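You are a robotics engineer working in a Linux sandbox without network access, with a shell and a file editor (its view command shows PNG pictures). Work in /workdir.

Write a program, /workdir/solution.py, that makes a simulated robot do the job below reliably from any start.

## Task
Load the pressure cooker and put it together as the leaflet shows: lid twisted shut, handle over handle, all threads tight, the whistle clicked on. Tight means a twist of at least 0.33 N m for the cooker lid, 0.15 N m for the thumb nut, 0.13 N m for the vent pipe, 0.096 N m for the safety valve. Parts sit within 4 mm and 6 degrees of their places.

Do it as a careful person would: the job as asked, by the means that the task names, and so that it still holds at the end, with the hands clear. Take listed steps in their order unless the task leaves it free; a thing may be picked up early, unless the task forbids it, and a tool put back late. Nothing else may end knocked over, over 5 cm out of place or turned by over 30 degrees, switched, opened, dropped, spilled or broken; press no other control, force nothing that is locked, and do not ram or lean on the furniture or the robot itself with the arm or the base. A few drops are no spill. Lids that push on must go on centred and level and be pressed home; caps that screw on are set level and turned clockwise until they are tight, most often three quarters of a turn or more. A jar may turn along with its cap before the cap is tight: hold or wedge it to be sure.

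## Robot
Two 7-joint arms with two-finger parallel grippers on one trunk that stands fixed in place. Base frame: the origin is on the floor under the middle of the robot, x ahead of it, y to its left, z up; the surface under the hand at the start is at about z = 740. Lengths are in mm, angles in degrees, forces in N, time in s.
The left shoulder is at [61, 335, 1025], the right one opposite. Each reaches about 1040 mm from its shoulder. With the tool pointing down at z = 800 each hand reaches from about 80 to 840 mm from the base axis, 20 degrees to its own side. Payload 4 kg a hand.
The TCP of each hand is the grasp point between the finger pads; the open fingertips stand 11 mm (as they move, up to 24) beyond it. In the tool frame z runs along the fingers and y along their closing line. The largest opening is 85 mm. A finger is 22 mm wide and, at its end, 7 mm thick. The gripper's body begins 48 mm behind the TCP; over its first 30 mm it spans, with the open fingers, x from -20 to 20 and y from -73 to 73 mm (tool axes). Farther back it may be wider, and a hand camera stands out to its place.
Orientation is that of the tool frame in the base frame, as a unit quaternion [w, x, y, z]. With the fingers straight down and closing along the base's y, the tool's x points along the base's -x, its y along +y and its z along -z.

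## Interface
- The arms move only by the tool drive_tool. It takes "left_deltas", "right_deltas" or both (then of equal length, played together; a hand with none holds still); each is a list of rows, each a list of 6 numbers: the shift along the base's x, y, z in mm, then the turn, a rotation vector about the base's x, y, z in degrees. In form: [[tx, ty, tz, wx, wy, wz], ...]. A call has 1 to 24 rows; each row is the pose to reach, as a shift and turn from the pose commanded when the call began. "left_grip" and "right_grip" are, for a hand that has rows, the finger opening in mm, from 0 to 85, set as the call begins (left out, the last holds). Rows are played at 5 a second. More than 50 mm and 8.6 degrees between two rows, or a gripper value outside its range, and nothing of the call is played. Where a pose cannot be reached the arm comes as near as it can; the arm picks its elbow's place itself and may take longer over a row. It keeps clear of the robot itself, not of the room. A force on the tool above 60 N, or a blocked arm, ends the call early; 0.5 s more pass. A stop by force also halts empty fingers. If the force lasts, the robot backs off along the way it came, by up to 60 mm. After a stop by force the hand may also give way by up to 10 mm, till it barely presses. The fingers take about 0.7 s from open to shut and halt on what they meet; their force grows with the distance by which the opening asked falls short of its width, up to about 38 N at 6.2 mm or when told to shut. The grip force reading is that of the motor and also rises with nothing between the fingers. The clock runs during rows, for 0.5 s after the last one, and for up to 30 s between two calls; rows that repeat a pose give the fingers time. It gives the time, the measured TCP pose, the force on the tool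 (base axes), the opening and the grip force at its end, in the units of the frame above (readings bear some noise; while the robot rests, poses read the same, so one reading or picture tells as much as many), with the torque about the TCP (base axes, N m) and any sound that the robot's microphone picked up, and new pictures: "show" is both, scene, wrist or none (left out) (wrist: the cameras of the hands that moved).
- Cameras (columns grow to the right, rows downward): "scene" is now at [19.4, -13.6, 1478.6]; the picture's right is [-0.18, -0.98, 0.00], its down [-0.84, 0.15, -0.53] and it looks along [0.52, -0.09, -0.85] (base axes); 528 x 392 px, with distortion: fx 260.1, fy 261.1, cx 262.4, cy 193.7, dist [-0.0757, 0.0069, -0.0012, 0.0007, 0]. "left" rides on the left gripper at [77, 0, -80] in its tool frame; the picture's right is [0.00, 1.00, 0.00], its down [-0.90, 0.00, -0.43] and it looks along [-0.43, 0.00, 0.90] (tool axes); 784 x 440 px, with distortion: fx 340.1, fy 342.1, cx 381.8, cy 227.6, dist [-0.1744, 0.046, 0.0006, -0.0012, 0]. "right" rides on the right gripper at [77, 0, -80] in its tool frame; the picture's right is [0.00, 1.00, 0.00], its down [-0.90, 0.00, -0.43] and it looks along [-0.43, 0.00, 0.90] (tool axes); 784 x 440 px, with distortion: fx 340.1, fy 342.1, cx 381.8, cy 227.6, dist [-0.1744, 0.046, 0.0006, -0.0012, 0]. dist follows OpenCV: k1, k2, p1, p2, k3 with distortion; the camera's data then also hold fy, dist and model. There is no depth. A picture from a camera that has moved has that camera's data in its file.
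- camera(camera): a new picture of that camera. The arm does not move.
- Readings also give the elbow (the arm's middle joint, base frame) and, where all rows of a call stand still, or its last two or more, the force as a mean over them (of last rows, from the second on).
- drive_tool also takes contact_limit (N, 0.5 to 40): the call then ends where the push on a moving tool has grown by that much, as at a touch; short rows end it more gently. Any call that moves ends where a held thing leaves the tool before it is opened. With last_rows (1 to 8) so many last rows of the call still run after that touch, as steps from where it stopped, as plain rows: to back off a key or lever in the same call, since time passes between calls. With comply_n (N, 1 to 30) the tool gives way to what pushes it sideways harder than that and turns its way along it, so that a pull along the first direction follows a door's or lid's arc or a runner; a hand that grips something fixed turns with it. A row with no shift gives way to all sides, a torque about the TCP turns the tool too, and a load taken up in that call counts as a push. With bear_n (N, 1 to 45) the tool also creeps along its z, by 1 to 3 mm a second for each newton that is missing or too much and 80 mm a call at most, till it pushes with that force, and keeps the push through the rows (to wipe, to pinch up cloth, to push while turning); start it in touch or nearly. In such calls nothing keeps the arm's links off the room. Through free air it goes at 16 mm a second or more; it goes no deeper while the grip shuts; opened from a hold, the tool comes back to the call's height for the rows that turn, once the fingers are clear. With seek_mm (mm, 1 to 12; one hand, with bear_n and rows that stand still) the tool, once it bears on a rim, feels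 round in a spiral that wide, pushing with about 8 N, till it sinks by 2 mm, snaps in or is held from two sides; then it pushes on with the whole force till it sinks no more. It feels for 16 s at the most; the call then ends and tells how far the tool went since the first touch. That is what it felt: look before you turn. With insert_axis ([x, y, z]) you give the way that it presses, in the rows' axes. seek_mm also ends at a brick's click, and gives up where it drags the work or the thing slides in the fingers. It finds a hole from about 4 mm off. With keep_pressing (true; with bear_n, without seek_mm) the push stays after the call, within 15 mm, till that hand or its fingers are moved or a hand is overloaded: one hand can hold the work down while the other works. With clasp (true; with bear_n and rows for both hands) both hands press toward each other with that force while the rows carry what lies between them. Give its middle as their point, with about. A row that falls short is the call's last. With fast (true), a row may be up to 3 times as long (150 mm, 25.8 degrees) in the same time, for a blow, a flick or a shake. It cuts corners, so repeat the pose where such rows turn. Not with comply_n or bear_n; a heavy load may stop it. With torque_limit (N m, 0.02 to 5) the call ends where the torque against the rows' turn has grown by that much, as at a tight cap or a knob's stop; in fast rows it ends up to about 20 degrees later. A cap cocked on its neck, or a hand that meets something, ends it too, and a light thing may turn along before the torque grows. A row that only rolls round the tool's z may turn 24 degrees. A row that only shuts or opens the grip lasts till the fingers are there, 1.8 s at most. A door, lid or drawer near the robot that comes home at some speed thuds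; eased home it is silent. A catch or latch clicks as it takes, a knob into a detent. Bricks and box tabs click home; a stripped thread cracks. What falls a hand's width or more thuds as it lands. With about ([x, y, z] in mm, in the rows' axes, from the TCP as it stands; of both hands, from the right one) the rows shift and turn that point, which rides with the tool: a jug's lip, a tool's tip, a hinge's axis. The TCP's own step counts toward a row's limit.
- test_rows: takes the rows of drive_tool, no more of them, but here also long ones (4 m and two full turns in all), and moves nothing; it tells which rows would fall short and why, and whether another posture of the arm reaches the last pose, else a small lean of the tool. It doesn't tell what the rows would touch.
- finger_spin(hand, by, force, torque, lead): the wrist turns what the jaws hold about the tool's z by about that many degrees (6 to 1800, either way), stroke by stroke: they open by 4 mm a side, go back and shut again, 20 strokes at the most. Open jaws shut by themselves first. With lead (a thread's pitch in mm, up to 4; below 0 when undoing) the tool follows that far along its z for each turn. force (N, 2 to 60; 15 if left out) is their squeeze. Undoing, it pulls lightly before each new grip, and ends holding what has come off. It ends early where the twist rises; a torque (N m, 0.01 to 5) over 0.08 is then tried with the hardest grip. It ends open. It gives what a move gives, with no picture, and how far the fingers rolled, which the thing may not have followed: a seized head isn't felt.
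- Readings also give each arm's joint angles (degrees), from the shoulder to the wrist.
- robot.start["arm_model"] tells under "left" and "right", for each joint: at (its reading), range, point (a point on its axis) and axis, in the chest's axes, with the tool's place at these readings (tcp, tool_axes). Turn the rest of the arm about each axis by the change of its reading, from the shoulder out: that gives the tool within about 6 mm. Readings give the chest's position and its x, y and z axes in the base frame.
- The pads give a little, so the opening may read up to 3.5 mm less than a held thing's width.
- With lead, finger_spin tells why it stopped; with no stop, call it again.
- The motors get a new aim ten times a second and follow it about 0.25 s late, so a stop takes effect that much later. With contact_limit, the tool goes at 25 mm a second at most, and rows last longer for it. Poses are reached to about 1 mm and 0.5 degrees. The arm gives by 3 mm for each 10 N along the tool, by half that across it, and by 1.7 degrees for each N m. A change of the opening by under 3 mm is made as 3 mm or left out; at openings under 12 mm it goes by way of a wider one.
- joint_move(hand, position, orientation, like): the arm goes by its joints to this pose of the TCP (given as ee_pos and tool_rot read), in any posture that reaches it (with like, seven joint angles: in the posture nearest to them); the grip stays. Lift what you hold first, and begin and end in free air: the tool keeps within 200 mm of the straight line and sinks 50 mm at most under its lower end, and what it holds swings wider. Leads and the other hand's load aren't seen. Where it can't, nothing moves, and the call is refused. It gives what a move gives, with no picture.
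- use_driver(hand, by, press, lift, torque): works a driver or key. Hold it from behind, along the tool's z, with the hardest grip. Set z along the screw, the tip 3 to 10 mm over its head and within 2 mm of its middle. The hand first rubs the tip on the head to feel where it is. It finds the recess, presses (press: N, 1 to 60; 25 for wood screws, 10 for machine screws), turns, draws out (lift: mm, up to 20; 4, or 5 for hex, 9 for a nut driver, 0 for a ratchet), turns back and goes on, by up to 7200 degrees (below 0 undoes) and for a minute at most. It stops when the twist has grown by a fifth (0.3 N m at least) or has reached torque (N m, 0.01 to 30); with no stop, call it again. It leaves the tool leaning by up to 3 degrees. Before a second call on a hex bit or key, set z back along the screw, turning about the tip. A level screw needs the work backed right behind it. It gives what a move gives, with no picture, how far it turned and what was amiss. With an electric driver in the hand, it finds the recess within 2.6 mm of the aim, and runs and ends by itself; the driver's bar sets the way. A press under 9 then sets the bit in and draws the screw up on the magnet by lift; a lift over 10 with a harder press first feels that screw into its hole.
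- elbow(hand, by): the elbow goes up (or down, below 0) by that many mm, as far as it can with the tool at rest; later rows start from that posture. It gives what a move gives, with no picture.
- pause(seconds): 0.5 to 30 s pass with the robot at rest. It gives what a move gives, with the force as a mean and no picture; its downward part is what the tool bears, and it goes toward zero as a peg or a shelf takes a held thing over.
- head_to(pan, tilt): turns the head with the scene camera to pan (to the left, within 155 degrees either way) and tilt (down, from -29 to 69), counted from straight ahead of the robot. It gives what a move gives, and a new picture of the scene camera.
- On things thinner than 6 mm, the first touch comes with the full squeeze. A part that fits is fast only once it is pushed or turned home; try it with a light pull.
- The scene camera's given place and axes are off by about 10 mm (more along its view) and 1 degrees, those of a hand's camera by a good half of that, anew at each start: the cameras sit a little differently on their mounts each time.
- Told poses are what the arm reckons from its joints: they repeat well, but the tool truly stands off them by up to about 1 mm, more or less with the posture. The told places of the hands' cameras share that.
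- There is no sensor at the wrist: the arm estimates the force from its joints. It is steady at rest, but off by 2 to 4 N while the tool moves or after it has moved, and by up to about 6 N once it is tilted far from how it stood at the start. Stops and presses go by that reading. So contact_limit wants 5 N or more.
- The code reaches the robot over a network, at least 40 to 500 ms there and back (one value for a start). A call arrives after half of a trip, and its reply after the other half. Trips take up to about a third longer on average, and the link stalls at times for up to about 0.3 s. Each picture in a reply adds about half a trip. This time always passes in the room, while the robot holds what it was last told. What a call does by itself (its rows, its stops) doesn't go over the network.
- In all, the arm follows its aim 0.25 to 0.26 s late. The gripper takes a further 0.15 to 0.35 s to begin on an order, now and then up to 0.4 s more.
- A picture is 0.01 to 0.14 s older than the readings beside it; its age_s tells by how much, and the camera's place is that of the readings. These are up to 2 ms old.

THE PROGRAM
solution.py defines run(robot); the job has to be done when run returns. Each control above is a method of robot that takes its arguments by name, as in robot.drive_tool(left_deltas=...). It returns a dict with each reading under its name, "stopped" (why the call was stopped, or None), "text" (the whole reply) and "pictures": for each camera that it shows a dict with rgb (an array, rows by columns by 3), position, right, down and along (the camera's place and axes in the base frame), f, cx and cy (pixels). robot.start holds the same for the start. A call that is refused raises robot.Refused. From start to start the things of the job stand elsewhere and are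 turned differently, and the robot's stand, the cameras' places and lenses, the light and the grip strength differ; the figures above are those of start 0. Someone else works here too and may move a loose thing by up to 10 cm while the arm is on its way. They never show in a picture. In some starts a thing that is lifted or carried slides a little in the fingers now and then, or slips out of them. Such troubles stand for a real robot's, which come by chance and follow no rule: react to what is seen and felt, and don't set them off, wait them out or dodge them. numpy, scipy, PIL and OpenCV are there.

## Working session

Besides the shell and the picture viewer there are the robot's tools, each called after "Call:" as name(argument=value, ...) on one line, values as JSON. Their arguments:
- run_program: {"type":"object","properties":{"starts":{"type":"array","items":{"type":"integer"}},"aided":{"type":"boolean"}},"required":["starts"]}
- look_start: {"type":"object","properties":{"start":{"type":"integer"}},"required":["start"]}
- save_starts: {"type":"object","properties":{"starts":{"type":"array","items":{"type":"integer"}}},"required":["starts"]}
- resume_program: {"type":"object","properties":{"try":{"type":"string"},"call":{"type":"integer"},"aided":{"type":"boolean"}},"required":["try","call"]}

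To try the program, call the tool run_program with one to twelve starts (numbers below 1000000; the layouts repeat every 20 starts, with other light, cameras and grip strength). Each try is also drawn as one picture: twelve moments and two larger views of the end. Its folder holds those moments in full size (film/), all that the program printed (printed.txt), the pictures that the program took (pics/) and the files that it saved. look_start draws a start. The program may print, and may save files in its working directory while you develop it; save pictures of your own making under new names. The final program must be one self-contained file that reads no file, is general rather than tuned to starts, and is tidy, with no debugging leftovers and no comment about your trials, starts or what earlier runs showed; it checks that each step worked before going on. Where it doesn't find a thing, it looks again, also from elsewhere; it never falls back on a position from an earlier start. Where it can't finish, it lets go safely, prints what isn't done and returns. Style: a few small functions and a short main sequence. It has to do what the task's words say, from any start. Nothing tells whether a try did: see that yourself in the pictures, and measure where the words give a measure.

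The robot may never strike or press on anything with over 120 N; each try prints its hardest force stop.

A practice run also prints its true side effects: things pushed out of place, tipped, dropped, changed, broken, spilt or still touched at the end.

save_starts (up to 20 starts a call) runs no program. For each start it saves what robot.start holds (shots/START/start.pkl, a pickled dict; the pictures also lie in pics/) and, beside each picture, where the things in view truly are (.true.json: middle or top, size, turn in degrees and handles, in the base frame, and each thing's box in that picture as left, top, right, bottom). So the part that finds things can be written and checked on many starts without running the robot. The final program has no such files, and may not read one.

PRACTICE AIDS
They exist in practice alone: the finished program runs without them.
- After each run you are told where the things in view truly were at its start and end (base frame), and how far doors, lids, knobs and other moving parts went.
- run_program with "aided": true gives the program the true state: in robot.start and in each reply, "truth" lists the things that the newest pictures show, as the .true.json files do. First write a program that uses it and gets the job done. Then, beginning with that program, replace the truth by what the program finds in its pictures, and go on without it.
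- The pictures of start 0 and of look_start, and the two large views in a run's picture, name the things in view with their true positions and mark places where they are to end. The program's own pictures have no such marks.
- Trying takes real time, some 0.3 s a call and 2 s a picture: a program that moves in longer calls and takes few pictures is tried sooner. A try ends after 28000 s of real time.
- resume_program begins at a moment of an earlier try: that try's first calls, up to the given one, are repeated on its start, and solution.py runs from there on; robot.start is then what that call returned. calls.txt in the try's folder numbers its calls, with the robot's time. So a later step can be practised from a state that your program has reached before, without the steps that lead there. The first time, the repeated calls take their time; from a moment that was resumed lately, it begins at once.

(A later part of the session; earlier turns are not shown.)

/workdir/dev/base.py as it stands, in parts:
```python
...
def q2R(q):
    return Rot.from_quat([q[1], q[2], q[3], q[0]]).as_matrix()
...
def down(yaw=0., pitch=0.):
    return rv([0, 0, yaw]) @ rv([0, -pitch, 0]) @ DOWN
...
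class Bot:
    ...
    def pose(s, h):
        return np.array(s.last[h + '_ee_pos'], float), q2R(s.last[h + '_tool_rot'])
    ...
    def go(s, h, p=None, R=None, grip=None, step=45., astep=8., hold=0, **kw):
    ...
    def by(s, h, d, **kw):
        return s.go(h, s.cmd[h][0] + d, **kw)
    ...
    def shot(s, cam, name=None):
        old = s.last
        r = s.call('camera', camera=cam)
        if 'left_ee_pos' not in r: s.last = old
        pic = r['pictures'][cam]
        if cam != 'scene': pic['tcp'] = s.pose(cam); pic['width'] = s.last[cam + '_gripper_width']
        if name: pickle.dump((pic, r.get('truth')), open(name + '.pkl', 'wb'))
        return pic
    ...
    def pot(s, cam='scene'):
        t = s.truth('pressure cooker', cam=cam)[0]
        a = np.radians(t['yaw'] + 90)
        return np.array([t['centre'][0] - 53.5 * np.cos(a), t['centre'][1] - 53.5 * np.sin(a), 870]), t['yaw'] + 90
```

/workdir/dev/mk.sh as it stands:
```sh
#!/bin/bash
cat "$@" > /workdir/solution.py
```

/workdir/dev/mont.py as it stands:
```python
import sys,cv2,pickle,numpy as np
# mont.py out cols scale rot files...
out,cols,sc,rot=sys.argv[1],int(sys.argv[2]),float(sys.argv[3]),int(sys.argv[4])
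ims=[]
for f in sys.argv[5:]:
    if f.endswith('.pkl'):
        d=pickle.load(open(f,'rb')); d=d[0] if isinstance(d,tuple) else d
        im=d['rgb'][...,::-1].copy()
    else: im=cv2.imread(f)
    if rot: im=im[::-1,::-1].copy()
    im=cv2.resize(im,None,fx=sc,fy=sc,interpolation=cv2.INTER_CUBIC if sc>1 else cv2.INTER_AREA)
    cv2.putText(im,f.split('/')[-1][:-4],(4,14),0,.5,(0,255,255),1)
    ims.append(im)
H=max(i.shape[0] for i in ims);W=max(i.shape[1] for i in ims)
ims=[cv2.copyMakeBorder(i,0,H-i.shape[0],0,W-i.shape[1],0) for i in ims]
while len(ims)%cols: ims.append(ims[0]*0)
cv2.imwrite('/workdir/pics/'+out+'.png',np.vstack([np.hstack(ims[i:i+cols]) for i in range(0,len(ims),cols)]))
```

Call:
run_program(starts=[0], aided=true)

```text
start 0: the program ran to its end; ended at 54 s after 37 calls; force stops 0; side effects: none; picture: runs/006_start0/film.png
truly, at the start (base frame, mm): pressure cooker middle [465.0, -88.0, 805.0], turned -88.0 degrees; ring trivet middle [353.0, -303.0, 752.0], turned -91.0 degrees; dal pan middle [512.0, -334.0, 765.0], turned -91.0 degrees; rice pan middle [355.0, -461.0, 765.0], turned -91.0 degrees; pan cover middle [354.0, 150.0, 757.0], turned -86.0 degrees; gasket middle [512.0, -334.0, 755.0], turned -91.0 degrees; lid handle middle [618.0, 110.0, 757.0], turned 104.0 degrees; fibre washer middle [309.0, 351.0, 753.0], turned -86.0 degrees; fibre washer middle [312.0, 299.0, 753.0], turned -86.0 degrees; cooker lid middle [499.0, 274.0, 770.0], turned -176.0 degrees; thumb nut middle [362.0, 351.0, 750.0], turned -86.0 degrees; thumb nut middle [365.0, 299.0, 750.0], turned -86.0 degrees; vent pipe middle [559.0, -494.0, 760.0], turned -91.0 degrees; safety valve middle [331.0, 246.0, 752.0], turned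 -86.0 degrees; whistle weight middle [484.0, -492.0, 761.0], turned -91.0 degrees; cooker pans tray middle [447.0, -386.0, 746.0], turned -91.0 degrees
truly, at the end (base frame, mm): pressure cooker middle [465.0, -89.0, 805.0], turned -88.0 degrees; ring trivet middle [412.0, -90.0, 752.0], turned -88.0 degrees; dal pan middle [512.0, -334.0, 765.0], turned -91.0 degrees; rice pan middle [355.0, -461.0, 765.0], turned -91.0 degrees; pan cover middle [354.0, 150.0, 757.0], turned -86.0 degrees; gasket middle [512.0, -334.0, 755.0], turned -91.0 degrees; lid handle middle [618.0, 110.0, 757.0], turned 104.0 degrees; fibre washer middle [309.0, 351.0, 753.0], turned -86.0 degrees; fibre washer middle [312.0, 299.0, 753.0], turned -86.0 degrees; cooker lid middle [499.0, 274.0, 770.0], turned -176.0 degrees; thumb nut middle [362.0, 351.0, 750.0], turned -86.0 degrees; thumb nut middle [365.0, 299.0, 750.0], turned -86.0 degrees; vent pipe middle [559.0, -494.0, 760.0], turned -91.0 degrees; safety valve middle [331.0, 246.0, 752.0], turned -86.0 degrees; whistle weight middle [484.0, -492.0, 761.0], turned -91.0 degrees; cooker lid tray middle [441.0, 238.0, 746.0], turned -86.0 degrees
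   TRUE ring trivet [353.0, -303.0, 752.0] -91.0 0 [744.0, 761.0]
  #5 drive_tool: stopped in row 9 (right hand): TOUCH; ONLINE
#5 tray right p [352.6, -321.5, 768.3] F [0.5, 0.6, 2.8] T [-0.12, 0.07, -0.09] w 21.6 g 0.0 j7 [20.0, 39.0]
#8 gripped right p [352.5, -321.3, 768.6] F [0.6, 0.8, 1.4] T [-0.1, -0.07, -0.17] w 7.9 g 38.2 j7 [20.1, 39.0]
#9 lifted right p [352.3, -320.8, 968.7] F [-0.2, 0.5, 0.5] T [-0.11, -0.06, -0.02] w 7.9 g 37.6 j7 [58.6, 77.2]
   TRUE ring trivet [352.0, -303.0, 953.0] -91.0 0 [944.0, 961.0]
#11 carried right p [399.6, -100.2, 1099.8] F [-0.3, 0.8, 0.2] T [-0.02, -0.09, 0.1] w 7.9 g 37.4 j7 [92.2, 118.3]
   TRUE pressure cooker [465.0, -88.0, 805.0] -88.0 0 [740.0, 870.0]
   TRUE pressure cooker [465.0, -88.0, 805.0] -88.0 0 [740.0, 870.0]
  #27 drive_tool: stopped in row 18 (right hand): TOUCH; ONLINE
#27 in pot right p [411.6, -107.1, 776.5] F [0.4, 0.0, 0.7] T [0.02, -0.05, -0.06] w 7.9 g 37.9 j7 [37.3, 22.5]
   TRUE pressure cooker [465.0, -88.0, 805.0] -88.0 0 [740.0, 870.0]
   TRUE ring trivet [411.0, -90.0, 760.0] -90.0 0 [752.0, 769.0]
  #32 drive_tool: stopped in row 4 (right hand): TOUCH; ONLINE
#32 in pot right p [411.7, -107.8, 794.1] F [0.6, -0.6, 1.2] T [-0.04, 0.01, -0.07] w 7.9 g 37.5 j7 [32.0, 28.6]
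   TRUE pressure cooker [465.0, -88.0, 805.0] -88.0 0 [740.0, 870.0]
   TRUE ring trivet [411.0, -89.0, 780.0] -90.0 7 [765.0, 796.0]
   TRUE pressure cooker [465.0, -88.0, 805.0] -88.0 0 [740.0, 870.0]
   TRUE ring trivet [412.0, -90.0, 752.0] -88.0 0 [744.0, 761.0]
```

```bash
cd /workdir/dev; R=../runs/006_start0; python3 mont.py a 2 1 1 $R/{s0,s2,s1,inpot,held,after}.pkl
```

```text
(no output)
```

View /workdir/pics/a.png

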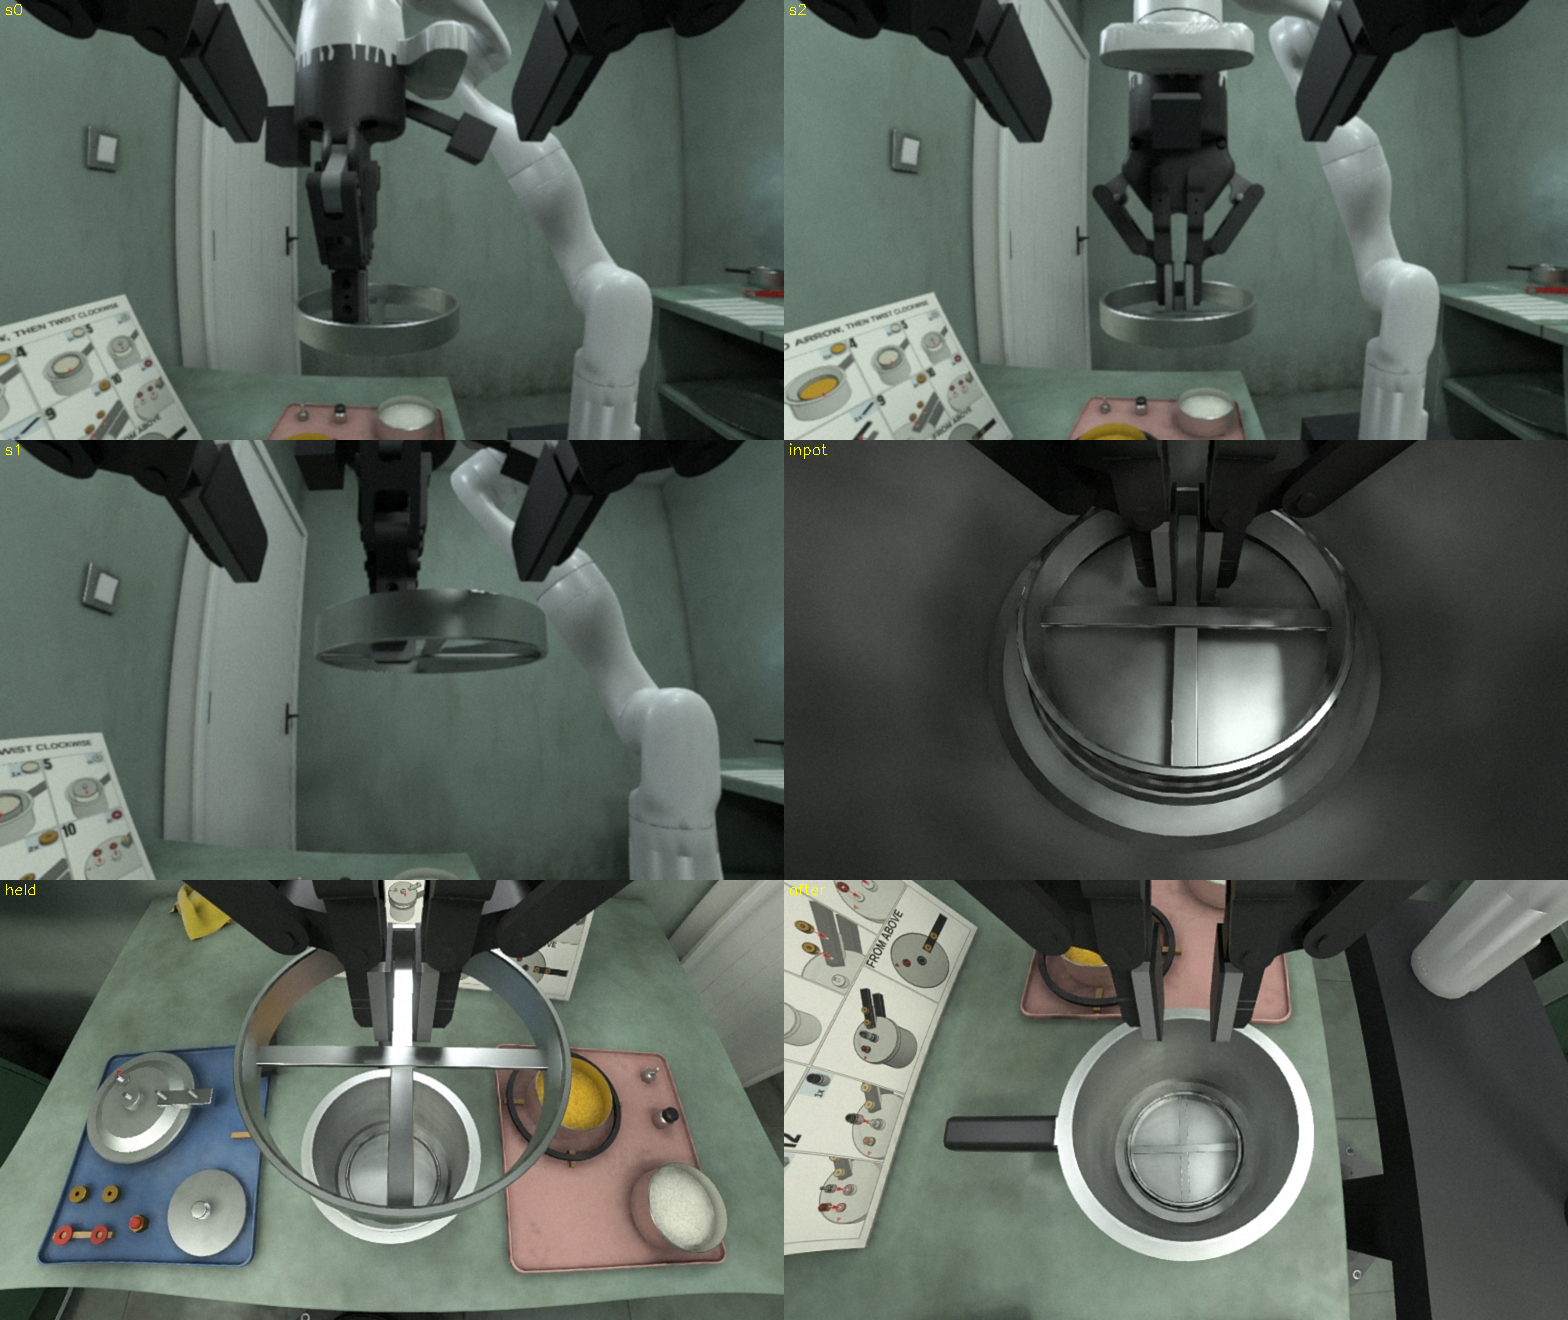

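```bash
cd /workdir/dev; python3 -c "
from base import *
np.set_printoptions(precision=3,suppress=True,linewidth=200)
for s in range(0,20,2):
    d=pickle.load(open(f'../shots/{s}/start.pkl','rb'))
    for h in ('left','right'):
        p=d['pictures'][h]; R=q2R(d[h+'_tool_rot'])
        print(s,h,R.T@(p['position']-np.array(d[h+'_ee_pos'])),R.T@p['along'],R.T@p['right'],p['f'],p['fy'],p['cx'],p['cy'],p['dist'],p['rgb'].shape,p['rgb'].mean((0,1)).round())
"
```

```text
0 left [ 77.     -0.046 -80.1  ] [-0.431 -0.001  0.902] [-0.001  1.     0.   ] 340.1 342.1 381.8 227.6 [-0.174  0.046  0.001 -0.001  0.   ] (440, 784, 3) [ 91. 104.  96.]
0 right [ 76.839  -0.446 -81.054] [-0.431 -0.     0.902] [-0.001  1.     0.   ] 340.1 342.1 381.8 227.6 [-0.174  0.046  0.001 -0.001  0.   ] (440, 784, 3) [100. 103.  92.]
2 left [ 77.101   0.346 -80.1  ] [-0.431  0.001  0.902] [ 0.001  1.    -0.001] 340.1 342.1 381.8 227.6 [-0.174  0.046  0.001 -0.001  0.   ] (440, 784, 3) [94. 97. 88.]
2 right [ 76.838  -0.5   -81.154] [-0.43   0.     0.903] [-0.001  1.    -0.   ] 340.1 342.1 381.8 227.6 [-0.174  0.046  0.001 -0.001  0.   ] (440, 784, 3) [105. 106.  96.]
4 left [ 77.4   0.  -80.3] [-0.43  -0.     0.903] [-0.001  1.    -0.   ] 340.1 342.1 381.8 227.6 [-0.174  0.046  0.001 -0.001  0.   ] (440, 784, 3) [101. 112. 107.]
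4 right [ 76.5     0.147 -81.   ] [-0.43   0.     0.903] [ 0.  1. -0.] 340.1 342.1 381.8 227.6 [-0.174  0.046  0.001 -0.001  0.   ] (440, 784, 3) [87. 95. 88.]
6 left [ 76.6   0.1 -80. ] [-0.43  -0.001  0.903] [-0.     1.     0.001] 340.1 342.1 381.8 227.6 [-0.174  0.046  0.001 -0.001  0.   ] (440, 784, 3) [75. 85. 85.]
6 right [ 77.1  -0.4 -81. ] [-0.429 -0.001  0.903] [0.    1.    0.001] 340.1 342.1 381.8 227.6 [-0.174  0.046  0.001 -0.001  0.   ] (440, 784, 3) [90. 94. 91.]
8 left [ 76.7  -0.5 -80.1] [-0.43   0.001  0.903] [-0.     1.    -0.001] 340.1 342.1 381.8 227.6 [-0.174  0.046  0.001 -0.001  0.   ] (440, 784, 3) [103. 113. 105.]
8 right [ 77.3   0.4 -81.3] [-0.43  -0.     0.903] [-0.001  1.    -0.   ] 340.1 342.1 381.8 227.6 [-0.174  0.046  0.001 -0.001  0.   ] (440, 784, 3) [109. 111.  99.]
10 left [ 77.1  -0.6 -80.1] [-0.431  0.     0.903] [0.001 1.    0.   ] 340.1 342.1 381.8 227.6 [-0.174  0.046  0.001 -0.001  0.   ] (440, 784, 3) [ 92. 101.  88.]
10 right [ 77.3   0.2 -81. ] [-0.43   0.     0.903] [0.001 1.    0.   ] 340.1 342.1 381.8 227.6 [-0.174  0.046  0.001 -0.001  0.   ] (440, 784, 3) [ 99. 102.  88.]
12 left [ 77.      0.254 -80.2  ] [-0.431  0.001  0.902] [-0.001  1.    -0.001] 340.1 342.1 381.8 227.6 [-0.174  0.046  0.001 -0.001  0.   ] (440, 784, 3) [78. 83. 72.]
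12 right [ 77.064  -0.646 -81.446] [-0.432  0.001  0.902] [-0.001  1.    -0.002] 340.1 342.1 381.8 227.6 [-0.174  0.046  0.001 -0.001  0.   ] (440, 784, 3) [89. 93. 82.]
14 left [ 76.642  -0.493 -80.353] [-0.429 -0.001  0.903] [0.    1.    0.001] 340.1 342.1 381.8 227.6 [-0.174  0.046  0.001 -0.001  0.   ] (440, 784, 3) [ 92. 100.  89.]
14 right [ 77.462   0.3   -81.045] [-0.43  -0.001  0.903] [-0.     1.     0.001] 340.1 342.1 381.8 227.6 [-0.174  0.046  0.001 -0.001  0.   ] (440, 784, 3) [87. 92. 81.]
16 left [ 77.   -0.5 -80.1] [-0.431  0.     0.902] [0.002 1.    0.001] 340.1 342.1 381.8 227.6 [-0.174  0.046  0.001 -0.001  0.   ] (440, 784, 3) [69. 81. 80.]
16 right [ 77.5   0.3 -81.2] [-0.431 -0.001  0.902] [0.002 1.    0.002] 340.1 342.1 381.8 227.6 [-0.174  0.046  0.001 -0.001  0.   ] (440, 784, 3) [68. 76. 73.]
18 left [ 76.7     0.253 -80.   ] [-0.432 -0.     0.902] [-0.  1. -0.] 340.1 342.1 381.8 227.6 [-0.174  0.046  0.001 -0.001  0.   ] (440, 784, 3) [ 96. 110. 105.]
18 right [ 76.701  -0.247 -81.   ] [-0.432  0.001  0.902] [-0.     1.    -0.001] 340.1 342.1 381.8 227.6 [-0.174  0.046  0.001 -0.001  0.   ] (440, 784, 3) [ 96. 106. 102.]
```

```bash
cd /workdir/dev; python3 - <<'EOF'
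s=open('base.py').read()
s=s.replace("pic['tcp'] = s.pose(cam);","pic['tcp'] = s.pose(cam); pic['cmd'] = s.cmd[cam]; pic['joints'] = s.last[cam + '_joint angles'];")
open('base.py','w').write(s)
EOF
cat > e6.py <<'EOF'

def run(robot):
    b = Bot(robot)
    T = {}
    for t in robot.start['truth']: T.setdefault(t['name'], t)
    C = lambda n: np.array(T[n]['centre'])
    mid = {'left': (C('cooker lid') + C('pan cover') + C('fibre washer')) / 3, 'right': (C('dal pan') + C('ring trivet') + C('rice pan')) / 3}
    for h, sg in (('left', 1), ('right', -1)):
        b.go(h, [450, 330 * sg, 1100], down(90 * sg))
    b.shot('scene', 'scene')
    for h, sg in (('left', 1), ('right', -1)):
        b.shot(h, h + '_high')
        m = mid[h] * [1, 1, 0]
        for i, (yaw, z, pitch, d) in enumerate(((90, 960, 0, (0, 0)), (30, 900, 0, (0, 0)), (90, 900, 0, (0, 0)), (150, 900, 0, (0, 0)), (210, 900, 0, (0, 0)), (120, 900, -22, (-60, 60)), (60, 870, 20, (0, 0)))):
            b.go(h, m + [d[0], d[1] * sg, z], down(yaw * sg, pitch)); b.shot(h, f'{h}_cal{i}')
        names = (('cooker lid', 110), ('lid handle', 90), ('safety valve', 70), ('thumb nut', 70), ('pan cover', 90)) if h == 'left' else (('ring trivet', 90), ('dal pan', 110), ('rice pan', 90), ('whistle weight', 70), ('vent pipe', 70))
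        for n, d in names:
            b.go(h, C(n) * [1, 1, 0] + [0, 0, T[n]['foot_top_z'][1] + d], down(90 * sg)); b.shot(h, f'{h}_{n.split()[-1] if n[-1] != "n" else n.split()[0]}')
            if n == 'cooker lid':
                for k, yaw in enumerate((30, 180)):
                    b.go(h, C(n) * [1, 1, 0] + [0, 0, 860], down(yaw)); b.shot(h, f'{h}_lid{k}')
        b.by(h, [0, 0, 150])
        P, a = b.pot()
        b.go(h, P + [0, 0, 130], down(90 * sg)); b.shot(h, h + '_pot0')
        b.go(h, P + [30, 0, 110], down(30 * sg)); b.shot(h, h + '_pot1')
        b.go(h, [450, 330 * sg, 1100], down(90 * sg))
EOF
./mk.sh base.py e6.py
```

```text
(no output)
```

Call:
run_program(starts=[0,6,12,18,19,7], aided=true)

```text
start 0: the program ran to its end; ended at 103 s after 71 calls; force stops 0; side effects: none; picture: runs/007_start0/film.png
truly, at the start (base frame, mm): pressure cooker middle [465.0, -88.0, 805.0], turned -88.0 degrees; ring trivet middle [353.0, -303.0, 752.0], turned -91.0 degrees; dal pan middle [512.0, -334.0, 765.0], turned -91.0 degrees; rice pan middle [355.0, -461.0, 765.0], turned -91.0 degrees; pan cover middle [354.0, 150.0, 757.0], turned -86.0 degrees; gasket middle [512.0, -334.0, 755.0], turned -91.0 degrees; lid handle middle [618.0, 110.0, 757.0], turned 104.0 degrees; fibre washer middle [309.0, 351.0, 753.0], turned -86.0 degrees; fibre washer middle [312.0, 299.0, 753.0], turned -86.0 degrees; cooker lid middle [499.0, 274.0, 770.0], turned -176.0 degrees; thumb nut middle [362.0, 351.0, 750.0], turned -86.0 degrees; thumb nut middle [365.0, 299.0, 750.0], turned -86.0 degrees; vent pipe middle [559.0, -494.0, 760.0], turned -91.0 degrees; safety valve middle [331.0, 246.0, 752.0], turned -86.0 degrees;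 whistle weight middle [484.0, -492.0, 761.0], turned -91.0 degrees; cooker pans tray middle [447.0, -386.0, 746.0], turned -91.0 degrees
truly, at the end (base frame, mm): pressure cooker middle [465.0, -88.0, 805.0], turned -88.0 degrees; ring trivet middle [353.0, -303.0, 752.0], turned -91.0 degrees; dal pan middle [512.0, -334.0, 765.0], turned -91.0 degrees; rice pan middle [355.0, -461.0, 765.0], turned -91.0 degrees; pan cover middle [354.0, 150.0, 757.0], turned -86.0 degrees; gasket middle [512.0, -334.0, 755.0], turned -91.0 degrees; lid handle middle [618.0, 110.0, 757.0], turned 104.0 degrees; fibre washer middle [309.0, 351.0, 753.0], turned -86.0 degrees; fibre washer middle [312.0, 299.0, 753.0], turned -86.0 degrees; cooker lid middle [499.0, 274.0, 770.0], turned -176.0 degrees; thumb nut middle [362.0, 351.0, 750.0], turned -86.0 degrees; thumb nut middle [365.0, 299.0, 750.0], turned -86.0 degrees; vent pipe middle [559.0, -494.0, 760.0], turned -91.0 degrees; safety valve middle [331.0, 246.0, 752.0], turned -86.0 degrees; whistle weight middle [484.0, -492.0, 761.0], turned -91.0 degrees; cooker pans tray middle [447.0, -386.0, 746.0], turned -91.0 degrees
   TRUE pressure cooker [465.0, -88.0, 805.0] -88.0 0 [740.0, 870.0]
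   TRUE pressure cooker [465.0, -88.0, 805.0] -88.0 0 [740.0, 870.0]

start 6: the program ran to its end; ended at 128 s after 71 calls; force stops 0; side effects: none; picture: runs/007_start6/film.png
truly, at the start (base frame, mm): pressure cooker middle [506.0, 74.0, 805.0], turned -97.0 degrees; ring trivet middle [402.0, -130.0, 752.0], turned -91.0 degrees; dal pan middle [561.0, -160.0, 765.0], turned -91.0 degrees; rice pan middle [405.0, -288.0, 765.0], turned -91.0 degrees; pan cover middle [396.0, 353.0, 757.0], turned -96.0 degrees; gasket middle [561.0, -160.0, 755.0], turned -91.0 degrees; lid handle middle [545.0, 301.0, 758.0], turned -96.0 degrees; fibre washer middle [384.0, 558.0, 753.0], turned -96.0 degrees; fibre washer middle [379.0, 507.0, 753.0], turned -96.0 degrees; cooker lid middle [559.0, 452.0, 770.0], turned 174.0 degrees; thumb nut middle [436.0, 550.0, 750.0], turned -96.0 degrees; thumb nut middle [431.0, 498.0, 750.0], turned -96.0 degrees; vent pipe middle [609.0, -319.0, 760.0], turned -91.0 degrees; safety valve middle [425.0, 436.0, 752.0], turned 25.0 degrees; whistle weight middle [534.0, -318.0, 761.0], turned -91.0 degrees; cooker pans tray middle [496.0, -212.0, 746.0], turned -91.0 degrees
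truly, at the end (base frame, mm): pressure cooker middle [506.0, 74.0, 805.0], turned -97.0 degrees; ring trivet middle [402.0, -130.0, 752.0], turned -91.0 degrees; dal pan middle [561.0, -160.0, 765.0], turned -91.0 degrees; rice pan middle [405.0, -288.0, 765.0], turned -91.0 degrees; pan cover middle [396.0, 353.0, 757.0], turned -96.0 degrees; gasket middle [561.0, -160.0, 755.0], turned -91.0 degrees; lid handle middle [545.0, 301.0, 758.0], turned -96.0 degrees; fibre washer middle [384.0, 558.0, 753.0], turned -96.0 degrees; fibre washer middle [379.0, 507.0, 753.0], turned -96.0 degrees; cooker lid middle [559.0, 452.0, 770.0], turned 174.0 degrees; thumb nut middle [436.0, 550.0, 750.0], turned -96.0 degrees; thumb nut middle [431.0, 498.0, 750.0], turned -96.0 degrees; vent pipe middle [609.0, -319.0, 760.0], turned -91.0 degrees; safety valve middle [425.0, 436.0, 752.0], turned 25.0 degrees; whistle weight middle [534.0, -318.0, 761.0], turned -91.0 degrees; cooker lid tray middle [497.0, 426.0, 746.0], turned -96.0 degrees
   TRUE pressure cooker [506.0, 74.0, 805.0] -97.0 0 [740.0, 870.0]
   TRUE pressure cooker [506.0, 74.0, 805.0] -97.0 0 [740.0, 870.0]

start 12: the program ran to its end; ended at 91 s after 71 calls; force stops 0; side effects: none; picture: runs/007_start12/film.png
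truly, at the start (base frame, mm): pressure cooker middle [663.0, 22.0, 805.0], turned -72.0 degrees; ring trivet middle [539.0, -205.0, 752.0], turned -89.0 degrees; dal pan middle [699.0, -229.0, 765.0], turned -89.0 degrees; rice pan middle [548.0, -363.0, 765.0], turned -89.0 degrees; pan cover middle [551.0, 266.0, 757.0], turned -92.0 degrees; gasket middle [699.0, -229.0, 755.0], turned -89.0 degrees; lid handle middle [726.0, 220.0, 758.0], turned -83.0 degrees; fibre washer middle [525.0, 470.0, 753.0], turned -92.0 degrees; fibre washer middle [524.0, 418.0, 753.0], turned -92.0 degrees; cooker lid middle [708.0, 375.0, 770.0], turned 178.0 degrees; thumb nut middle [578.0, 465.0, 750.0], turned -92.0 degrees; thumb nut middle [577.0, 413.0, 750.0], turned -92.0 degrees; vent pipe middle [754.0, -386.0, 760.0], turned -89.0 degrees; safety valve middle [587.0, 351.0, 752.0], turned 22.0 degrees; whistle weight middle [679.0, -388.0, 761.0], turned -89.0 degrees; cooker pans tray middle [637.0, -283.0, 746.0], turned -89.0 degrees
truly, at the end (base frame, mm): pressure cooker middle [663.0, 22.0, 805.0], turned -72.0 degrees; ring trivet middle [539.0, -205.0, 752.0], turned -89.0 degrees; dal pan middle [699.0, -229.0, 765.0], turned -89.0 degrees; rice pan middle [548.0, -363.0, 765.0], turned -89.0 degrees; pan cover middle [593.0, 260.0, 757.0], turned -88.0 degrees; gasket middle [699.0, -229.0, 755.0], turned -89.0 degrees; lid handle middle [726.0, 220.0, 758.0], turned -83.0 degrees; fibre washer middle [525.0, 470.0, 753.0], turned -92.0 degrees; fibre washer middle [524.0, 418.0, 753.0], turned -92.0 degrees; cooker lid middle [708.0, 375.0, 770.0], turned 178.0 degrees; thumb nut middle [578.0, 465.0, 750.0], turned -92.0 degrees; thumb nut middle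 [577.0, 413.0, 750.0], turned -92.0 degrees; vent pipe middle [754.0, -386.0, 760.0], turned -89.0 degrees; safety valve middle [587.0, 351.0, 752.0], turned 22.0 degrees; whistle weight middle [679.0, -388.0, 761.0], turned -89.0 degrees; cooker pans tray middle [637.0, -283.0, 746.0], turned -89.0 degrees
   TRUE pressure cooker [663.0, 22.0, 805.0] -72.0 0 [740.0, 870.0]
  #65 drive_tool: right hand out of reach, approached as far as the arm can: row 4 (row 4: joint 4 at its end (1 is at the shoulder); short by 38.0 mm and 0.0 degrees)
  OFF 65 [ -1.5  -0.5 -37.1]
   TRUE pressure cooker [663.0, 22.0, 805.0] -72.0 0 [740.0, 870.0]
  OFF 67 [ -1.6  -0.3 -37.4]
  OFF 69 [ -1.6  -0.4 -37.2]
  OFF 71 [ -0.9  -0.4 -38.3]

start 18: the program ran to its end; ended at 88 s after 71 calls; force stops 0; side effects: none; picture: runs/007_start18/film.png
truly, at the start (base frame, mm): pressure cooker middle [524.0, -8.0, 805.0], turned -77.0 degrees; ring trivet middle [431.0, -227.0, 752.0], turned -91.0 degrees; dal pan middle [591.0, -257.0, 765.0], turned -91.0 degrees; rice pan middle [435.0, -385.0, 765.0], turned -91.0 degrees; pan cover middle [471.0, 238.0, 757.0], turned -82.0 degrees; gasket middle [591.0, -257.0, 755.0], turned -91.0 degrees; lid handle middle [653.0, 176.0, 746.0], turned -83.0 degrees; fibre washer middle [411.0, 434.0, 753.0], turned -82.0 degrees; fibre washer middle [418.0, 383.0, 753.0], turned -82.0 degrees; cooker lid middle [607.0, 372.0, 770.0], turned -172.0 degrees; thumb nut middle [464.0, 439.0, 750.0], turned -82.0 degrees; thumb nut middle [471.0, 387.0, 750.0], turned -82.0 degrees; vent pipe middle [639.0, -416.0, 760.0], turned -91.0 degrees; safety valve middle [377.0, 310.0, 748.0], turned 70.0 degrees; whistle weight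 middle [564.0, -415.0, 761.0], turned -91.0 degrees; cooker pans tray middle [526.0, -309.0, 746.0], turned -91.0 degrees
truly, at the end (base frame, mm): pressure cooker middle [524.0, -8.0, 805.0], turned -77.0 degrees; ring trivet middle [431.0, -227.0, 752.0], turned -91.0 degrees; dal pan middle [591.0, -257.0, 765.0], turned -91.0 degrees; rice pan middle [435.0, -385.0, 765.0], turned -91.0 degrees; pan cover middle [471.0, 238.0, 757.0], turned -82.0 degrees; gasket middle [591.0, -257.0, 755.0], turned -91.0 degrees; lid handle middle [653.0, 176.0, 746.0], turned -83.0 degrees; fibre washer middle [411.0, 434.0, 753.0], turned -82.0 degrees; fibre washer middle [418.0, 383.0, 753.0], turned -82.0 degrees; cooker lid middle [607.0, 372.0, 770.0], turned -172.0 degrees; thumb nut middle [464.0, 439.0, 750.0], turned -82.0 degrees; thumb nut middle [471.0, 387.0, 750.0], turned -82.0 degrees; vent pipe middle [639.0, -416.0, 760.0], turned -91.0 degrees; safety valve middle [377.0, 310.0, 748.0], turned 70.0 degrees; whistle weight middle [588.0, -372.0, 761.0], turned -88.0 degrees; cooker pans tray middle [526.0, -309.0, 746.0], turned -91.0 degrees
   TRUE pressure cooker [524.0, -8.0, 805.0] -77.0 0 [740.0, 870.0]
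   TRUE pressure cooker [524.0, -8.0, 805.0] -77.0 0 [740.0, 870.0]

start 19: the program ran to its end; ended at 83 s after 71 calls; force stops 0; side effects: none; picture: runs/007_start19/film.png
truly, at the start (base frame, mm): pressure cooker middle [485.0, -16.0, 805.0], turned -76.0 degrees; ring trivet middle [350.0, -264.0, 752.0], turned -82.0 degrees; dal pan middle [513.0, -268.0, 765.0], turned -82.0 degrees; rice pan middle [379.0, -420.0, 765.0], turned -82.0 degrees; pan cover middle [332.0, 239.0, 757.0], turned -90.0 degrees; gasket middle [513.0, -268.0, 755.0], turned -82.0 degrees; lid handle middle [545.0, 188.0, 758.0], turned 102.0 degrees; fibre washer middle [300.0, 442.0, 753.0], turned -90.0 degrees; fibre washer middle [300.0, 390.0, 753.0], turned -90.0 degrees; cooker lid middle [485.0, 353.0, 770.0], turned 180.0 degrees; thumb nut middle [353.0, 439.0, 750.0], turned -90.0 degrees; thumb nut middle [353.0, 387.0, 750.0], turned -90.0 degrees; vent pipe middle [586.0, -417.0, 760.0], turned -82.0 degrees; safety valve middle [316.0, 326.0, 752.0], turned -90.0 degrees; whistle weight middle [512.0, -428.0, 761.0], turned -82.0 degrees; cooker pans tray middle [457.0, -330.0, 746.0], turned -82.0 degrees
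truly, at the end (base frame, mm): pressure cooker middle [485.0, -16.0, 805.0], turned -76.0 degrees; ring trivet middle [350.0, -264.0, 752.0], turned -82.0 degrees; dal pan middle [513.0, -268.0, 765.0], turned -82.0 degrees; rice pan middle [379.0, -420.0, 765.0], turned -82.0 degrees; pan cover middle [332.0, 239.0, 757.0], turned -90.0 degrees; gasket middle [513.0, -268.0, 755.0], turned -82.0 degrees; lid handle middle [545.0, 188.0, 758.0], turned 102.0 degrees; fibre washer middle [300.0, 442.0, 753.0], turned -90.0 degrees; fibre washer middle [300.0, 390.0, 753.0], turned -90.0 degrees; cooker lid middle [485.0, 353.0, 770.0], turned 180.0 degrees; thumb nut middle [353.0, 439.0, 750.0], turned -90.0 degrees; thumb nut middle [353.0, 387.0, 750.0], turned -90.0 degrees; vent pipe middle [586.0, -417.0, 760.0], turned -82.0 degrees; safety valve middle [316.0, 326.0, 752.0], turned -90.0 degrees; whistle weight middle [512.0, -428.0, 761.0], turned -82.0 degrees; cooker pans tray middle [457.0, -330.0, 746.0], turned -82.0 degrees
   TRUE pressure cooker [485.0, -16.0, 805.0] -76.0 0 [740.0, 870.0]
   TRUE pressure cooker [485.0, -16.0, 805.0] -76.0 0 [740.0, 870.0]

start 7: the program ran to its end; ended at 78 s after 71 calls; force stops 0; side effects: none; picture: runs/007_start7/film.png
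truly, at the start (base frame, mm): pressure cooker middle [563.0, -78.0, 805.0], turned -94.0 degrees; ring trivet middle [435.0, -312.0, 752.0], turned -87.0 degrees; dal pan middle [596.0, -332.0, 765.0], turned -87.0 degrees; rice pan middle [448.0, -470.0, 765.0], turned -87.0 degrees; pan cover middle [439.0, 130.0, 757.0], turned -95.0 degrees; gasket middle [596.0, -332.0, 755.0], turned -87.0 degrees; lid handle middle [705.0, 59.0, 756.0], turned 83.0 degrees; fibre washer middle [426.0, 335.0, 753.0], turned -95.0 degrees; fibre washer middle [421.0, 283.0, 753.0], turned -95.0 degrees; cooker lid middle [602.0, 230.0, 770.0], turned 175.0 degrees; thumb nut middle [478.0, 327.0, 750.0], turned -95.0 degrees; thumb nut middle [473.0, 275.0, 750.0], turned -95.0 degrees; vent pipe middle [654.0, -488.0, 760.0], turned -87.0 degrees; safety valve middle [469.0, 229.0, 752.0], turned -118.0 degrees; whistle weight middle [579.0, -491.0, 761.0], turned -87.0 degrees; cooker pans tray middle [534.0, -388.0, 746.0], turned -87.0 degrees
truly, at the end (base frame, mm): pressure cooker middle [563.0, -78.0, 805.0], turned -94.0 degrees; ring trivet middle [435.0, -312.0, 752.0], turned -87.0 degrees; dal pan middle [596.0, -332.0, 765.0], turned -87.0 degrees; rice pan middle [448.0, -470.0, 765.0], turned -87.0 degrees; pan cover middle [439.0, 130.0, 757.0], turned -95.0 degrees; gasket middle [596.0, -332.0, 755.0], turned -87.0 degrees; lid handle middle [705.0, 59.0, 756.0], turned 83.0 degrees; fibre washer middle [426.0, 335.0, 753.0], turned -95.0 degrees; fibre washer middle [421.0, 283.0, 753.0], turned -95.0 degrees; cooker lid middle [602.0, 230.0, 770.0], turned 175.0 degrees; thumb nut middle [478.0, 327.0, 750.0], turned -95.0 degrees; thumb nut middle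 [473.0, 275.0, 750.0], turned -95.0 degrees; vent pipe middle [654.0, -488.0, 760.0], turned -87.0 degrees; safety valve middle [469.0, 229.0, 752.0], turned -118.0 degrees; whistle weight middle [579.0, -491.0, 761.0], turned -87.0 degrees; cooker pans tray middle [534.0, -388.0, 746.0], turned -87.0 degrees
  #2 drive_tool: right hand out of reach, approached as far as the arm can: row 9 (row 9: joint 6, 7 at its end (1 is at the shoulder); short by 11.0 mm and 10.0 degrees)
  OFF 2 [ 18.9 -30.1  -9.9]
   TRUE pressure cooker [563.0, -78.0, 805.0] -94.0 0 [740.0, 870.0]
  OFF 41 [ 18.3 -30.4 -10. ]
  OFF 43 [ 19.2 -30.5  -9.8]
  OFF 45 [ 19.2 -30.   -9.3]
  #47 drive_tool: right hand out of reach, approached as far as the arm can: row 2 (row 2: joint 6, 7 at its end (1 is at the shoulder); short by 1.0 mm and 4.0 degrees)
  OFF 47 [ 18.5 -30.9  -9.8]
  #49 drive_tool: right hand out of reach, approached as far as the arm can: row 1 (row 1: joint 6, 7 at its end (1 is at the shoulder); short by 1.0 mm and 7.0 degrees)
  OFF 49 [ 17.4 -30.7  -9.7]
  OFF 51 [ 17.1 -31.2  -9.7]
  OFF 53 [ 17.1 -31.6  -9.7]
  OFF 55 [ 17.2 -31.  -10.2]
  OFF 57 [ 16.9 -31.1 -10.5]
  OFF 59 [ 17.1 -31.7 -10.3]
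  OFF 61 [ 17.1 -31.5 -10.5]
  OFF 63 [ 17.2 -30.4 -10. ]
  OFF 65 [ 17.2 -30.7  -9.9]
   TRUE pressure cooker [563.0, -78.0, 805.0] -94.0 0 [740.0, 870.0]
  OFF 67 [ 17.1 -30.2 -10. ]
  OFF 69 [ 18.1 -30.9  -9.5]
  OFF 71 [ 17.1 -31.5  -9.5]
```

```bash
cd /workdir/dev; python3 -c "
from base import *
import json
np.set_printoptions(precision=0,suppress=True,linewidth=200)
for s in range(20):
    d=pickle.load(open(f'../shots/{s}/start.pkl','rb'))
    t=[t for t in json.load(open(f'../shots/{s}/pics/000_scene.true.json'))['things'] if t['name']=='pressure cooker'][0]
    a=np.radians(t['yaw']+90); u=np.array([np.cos(a),np.sin(a)]); P=np.array(t['centre'][:2])-53.5*u
    L=np.array([61,335]);Rr=np.array([61,-335]); n=np.linalg.norm
    print(s,np.array(d['left_joint angles']),np.array(d['right_joint angles']),'pot',P,t['yaw']+90,'R-centre %d L-stud %d R-stud %d L-centre %d'%(n(P-Rr),n(P+106*u-L),n(P+106*u-Rr),n(P-L)))
for s in (0,12,7):
  for n in ['left_high','left_cal0','left_cal1','left_cal4','left_lid','left_pot0','left_pot1','right_high','right_cal1','right_cal4','right_pipe','right_pot0']:
    p,_=pickle.load(open(f'../runs/007_start{s}/{n}.pkl','rb')); print(s,n,p['tcp'][0],np.array(p['joints']))
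"
```

```text
0 [ 14.  20. -25.  73.   8.  89. 143.] [-44.  32. -79.  91.  32.  83. 143.] pot [412. -90.] 2.0 R-centre 427 L-stud 621 R-stud 519 L-centre 550
1 [ 14.  21. -24.  78.   8.  84. 143.] [-26.  29. -62.  82.  26.  84. 145.] pot [539. -18.] -1.0 R-centre 573 L-stud 682 R-stud 663 L-centre 593
2 [  6.  17. -29.  81.   8.  84. 146.] [-20.  29. -57.  78.  24.  85. 144.] pot [432.   4.] 15.0 R-centre 502 L-stud 562 R-stud 598 L-centre 497
3 [ 16.  21. -23.  70.   8.  90. 142.] [-35.  34. -79.  80.  33.  92. 140.] pot [556. -54.] 0.0 R-centre 569 L-stud 716 R-stud 663 L-centre 629
4 [-17.  31. -57.  77.  25.  85. 142.] [  4.  20. -35.  76.  11.  88. 142.] pot [447.  92.] -12.0 R-centre 575 L-stud 556 R-stud 635 L-centre 455
5 [ 12.  21. -26.  80.   9.  81. 142.] [-37.  22. -82.  83.  22.  94. 138.] pot [430.   4.] 0.0 R-centre 501 L-stud 579 R-stud 583 L-centre 496
6 [-11.  10. -35.  90.   6.  83. 156.] [ -0.  20. -39.  82.  12.  83. 142.] pot [453.  81.] -7.0 R-centre 571 L-stud 564 R-stud 639 L-centre 467
7 [ 30.  26. -10.  56.   5.  98. 141.] [  28.   27.   63.   79.  -24.   88. -146.] pot [510. -74.] -4.0 R-centre 518 L-stud 693 R-stud 609 L-centre 607
8 [  0.  12. -28.  84.   6.  85. 152.] [-20.  29. -54.  83.  24.  80. 145.] pot [531.  20.] -15.0 R-centre 589 L-stud 667 R-stud 659 L-centre 566
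9 [-29.  24. -75.  86.  24.  87. 134.] [  5.  19. -33.  78.  10.  86. 143.] pot [536. 107.] -8.0 R-centre 649 L-stud 628 R-stud 720 L-centre 526
10 [  56.   18.   74.   89.  -18.   86. -162.] [  8.  21. -31.  78.  11.  84. 141.] pot [579. 139.] 4.0 R-centre 702 L-stud 651 R-stud 787 L-centre 553
11 [ 21.  23. -19.  73.   8.  85. 141.] [  50.   27.   77.   93.  -26.   82. -150.] pot [ 535. -117.] -3.0 R-centre 521 L-stud 738 R-stud 617 L-centre 654
12 [-17.  22. -61.  83.  20.  86. 136.] [-30.  21. -72.  84.  20.  89. 139.] pot [612.   5.] 18.0 R-centre 647 L-stud 716 R-stud 751 L-centre 642
13 [-18.  30. -57.  79.  25.  84. 143.] [-25.  17. -60.  89.  15.  83. 144.] pot [470.  20.] -10.0 R-centre 542 L-stud 612 R-stud 614 L-centre 516
14 [ -4.   8. -24.  90.   3.  83. 159.] [  8.  23. -33.  80.  12.  81. 139.] pot [614. 100.] -11.0 R-centre 704 L-stud 705 R-stud 777 L-centre 601
15 [ -7.  26. -36.  79.  16.  79. 150.] [-40.  18. -76.  90.  18.  86. 143.] pot [540.  25.] 10.0 R-centre 599 L-stud 652 R-stud 695 L-centre 570
16 [-14.  26. -44.  80.  18.  82. 150.] [ -2.  15. -36.  76.   9.  91. 148.] pot [504.  17.] -14.0 R-centre 565 L-stud 645 R-stud 636 L-centre 545
17 [  7.  19. -30.  77.   9.  86. 144.] [-42.  20. -82.  85.  20.  92. 141.] pot [457.   2.] -7.0 R-centre 519 L-stud 609 R-stud 596 L-centre 517
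18 [ -0.  12. -28.  85.   6.  84. 152.] [-30.  28. -64.  83.  26.  84. 146.] pot [472. -20.] 13.0 R-centre 517 L-stud 611 R-stud 615 L-centre 543
19 [  6.  21. -32.  86.  11.  77. 141.] [-44.  33. -83.  86.  33.  90. 142.] pot [433. -29.] 14.0 R-centre 481 L-stud 583 R-stud 579 L-centre 520
0 left_high [ 451.  330. 1100.] [-3. 11. -4. 84.  1. 85. 89.]
0 left_cal0 [387. 258. 960.] [  5.  10.  -9. 113.   2.  57.  76.]
0 left_cal1 [387. 258. 900.] [ -3.  17. -19. 119.   8.  46. 130.]
0 left_cal4 [388. 258. 900.] [ 28.  16.  20. 120.  -7.  46. -34.]
0 left_lid [500. 274. 907.] [ -8.  28. -21.  99.  12.  55.  72.]
0 left_pot0 [ 411.  -91. 1000.] [ 37.  37. -25.  66.  15.  80.  30.]
0 left_pot1 [442. -90. 980.] [ 30.  43. -38.  63.  25.  81.  86.]
0 right_high [ 450. -330. 1100.] [-40.  17. -55.  84.  14.  86.  75.]
0 right_cal1 [ 407. -366.  900.] [-52.  32. -65. 116.  36.  55. 119.]
0 right_cal4 [ 407. -366.  900.] [-20.  18. -18. 117.   7.  46. -32.]
0 right_pipe [ 559. -495.  846.] [-42.  49. -44.  85.  36.  61.  80.]
0 right_pot0 [ 412.  -90. 1000.] [ -1.  27. -53.  92.  22.  72.  34.]
12 left_high [ 450.  330. 1100.] [-30.  14. -38.  84.   8.  85.  82.]
12 left_cal0 [595. 370. 960.] [-22.  39. -33.  73.  21.  74.  79.]
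12 left_cal1 [595. 370. 899.] [-28.  46. -46.  79.  33.  69. 130.]
12 left_cal4 [594. 370. 900.] [ -5.  38.  -0.  80.   0.  62. -26.]
12 left_lid [708. 375. 906.] [-14.  57. -29.  45.  24.  83.  83.]
12 left_pot0 [ 612.    6. 1001.] [ 23.  53. -28.  34.  22.  95.  52.]
12 left_pot1 [642.   6. 980.] [ 23.  60. -34.  24.  29.  99. 114.]
12 right_high [ 450. -330. 1100.] [-35.  16. -47.  84.  11.  86.  78.]
12 right_cal1 [ 595. -266.  900.] [-20.  49. -53.  78.  40.  72. 114.]
12 right_cal4 [ 595. -266.  900.] [  2.  39.  -8.  79.   6.  63. -41.]
12 right_pipe [ 754. -387.  847.] [-12.  69. -35.  30.  33.  86.  86.]
12 right_pot0 [610.   5. 963.] [ 21.  55. -35.  40.  28.  90.  47.]
7 left_high [ 450.  330. 1100.] [ 8. 10. 10. 85. -2. 84. 93.]
7 left_cal0 [489. 231. 959.] [18. 22.  8. 95. -4. 63. 81.]
7 left_cal1 [488. 232. 899.] [  8.  27.  -8. 100.   4.  53. 134.]
7 left_cal4 [489. 231. 900.] [ 40.  30.  40. 102. -23.  56. -21.]
7 left_lid [602. 230. 907.] [ 7. 40. -6. 76.  4. 65. 77.]
7 left_pot0 [ 510.  -75. 1000.] [41. 44. -2. 50.  2. 87. 47.]
7 left_pot1 [540. -74. 979.] [ 35.  49. -15.  44.  11.  88. 105.]
7 right_high [ 469. -360. 1090.] [  41.   55.  120.   85.  -54.  117. -176.]
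7 right_cal1 [ 512. -402.  890.] [  35.   64.   95.   99.  -64.   90. -112.]
7 right_cal4 [ 510. -402.  890.] [  30.   84.  119.  100.  -79.  117. -175.]
7 right_pipe [ 671. -518.  837.] [  8.  74.  84.  57. -74.  94. -80.]
7 right_pot0 [ 527. -104.  990.] [  64.   58.   95.   77.  -59.  101. -111.]
```

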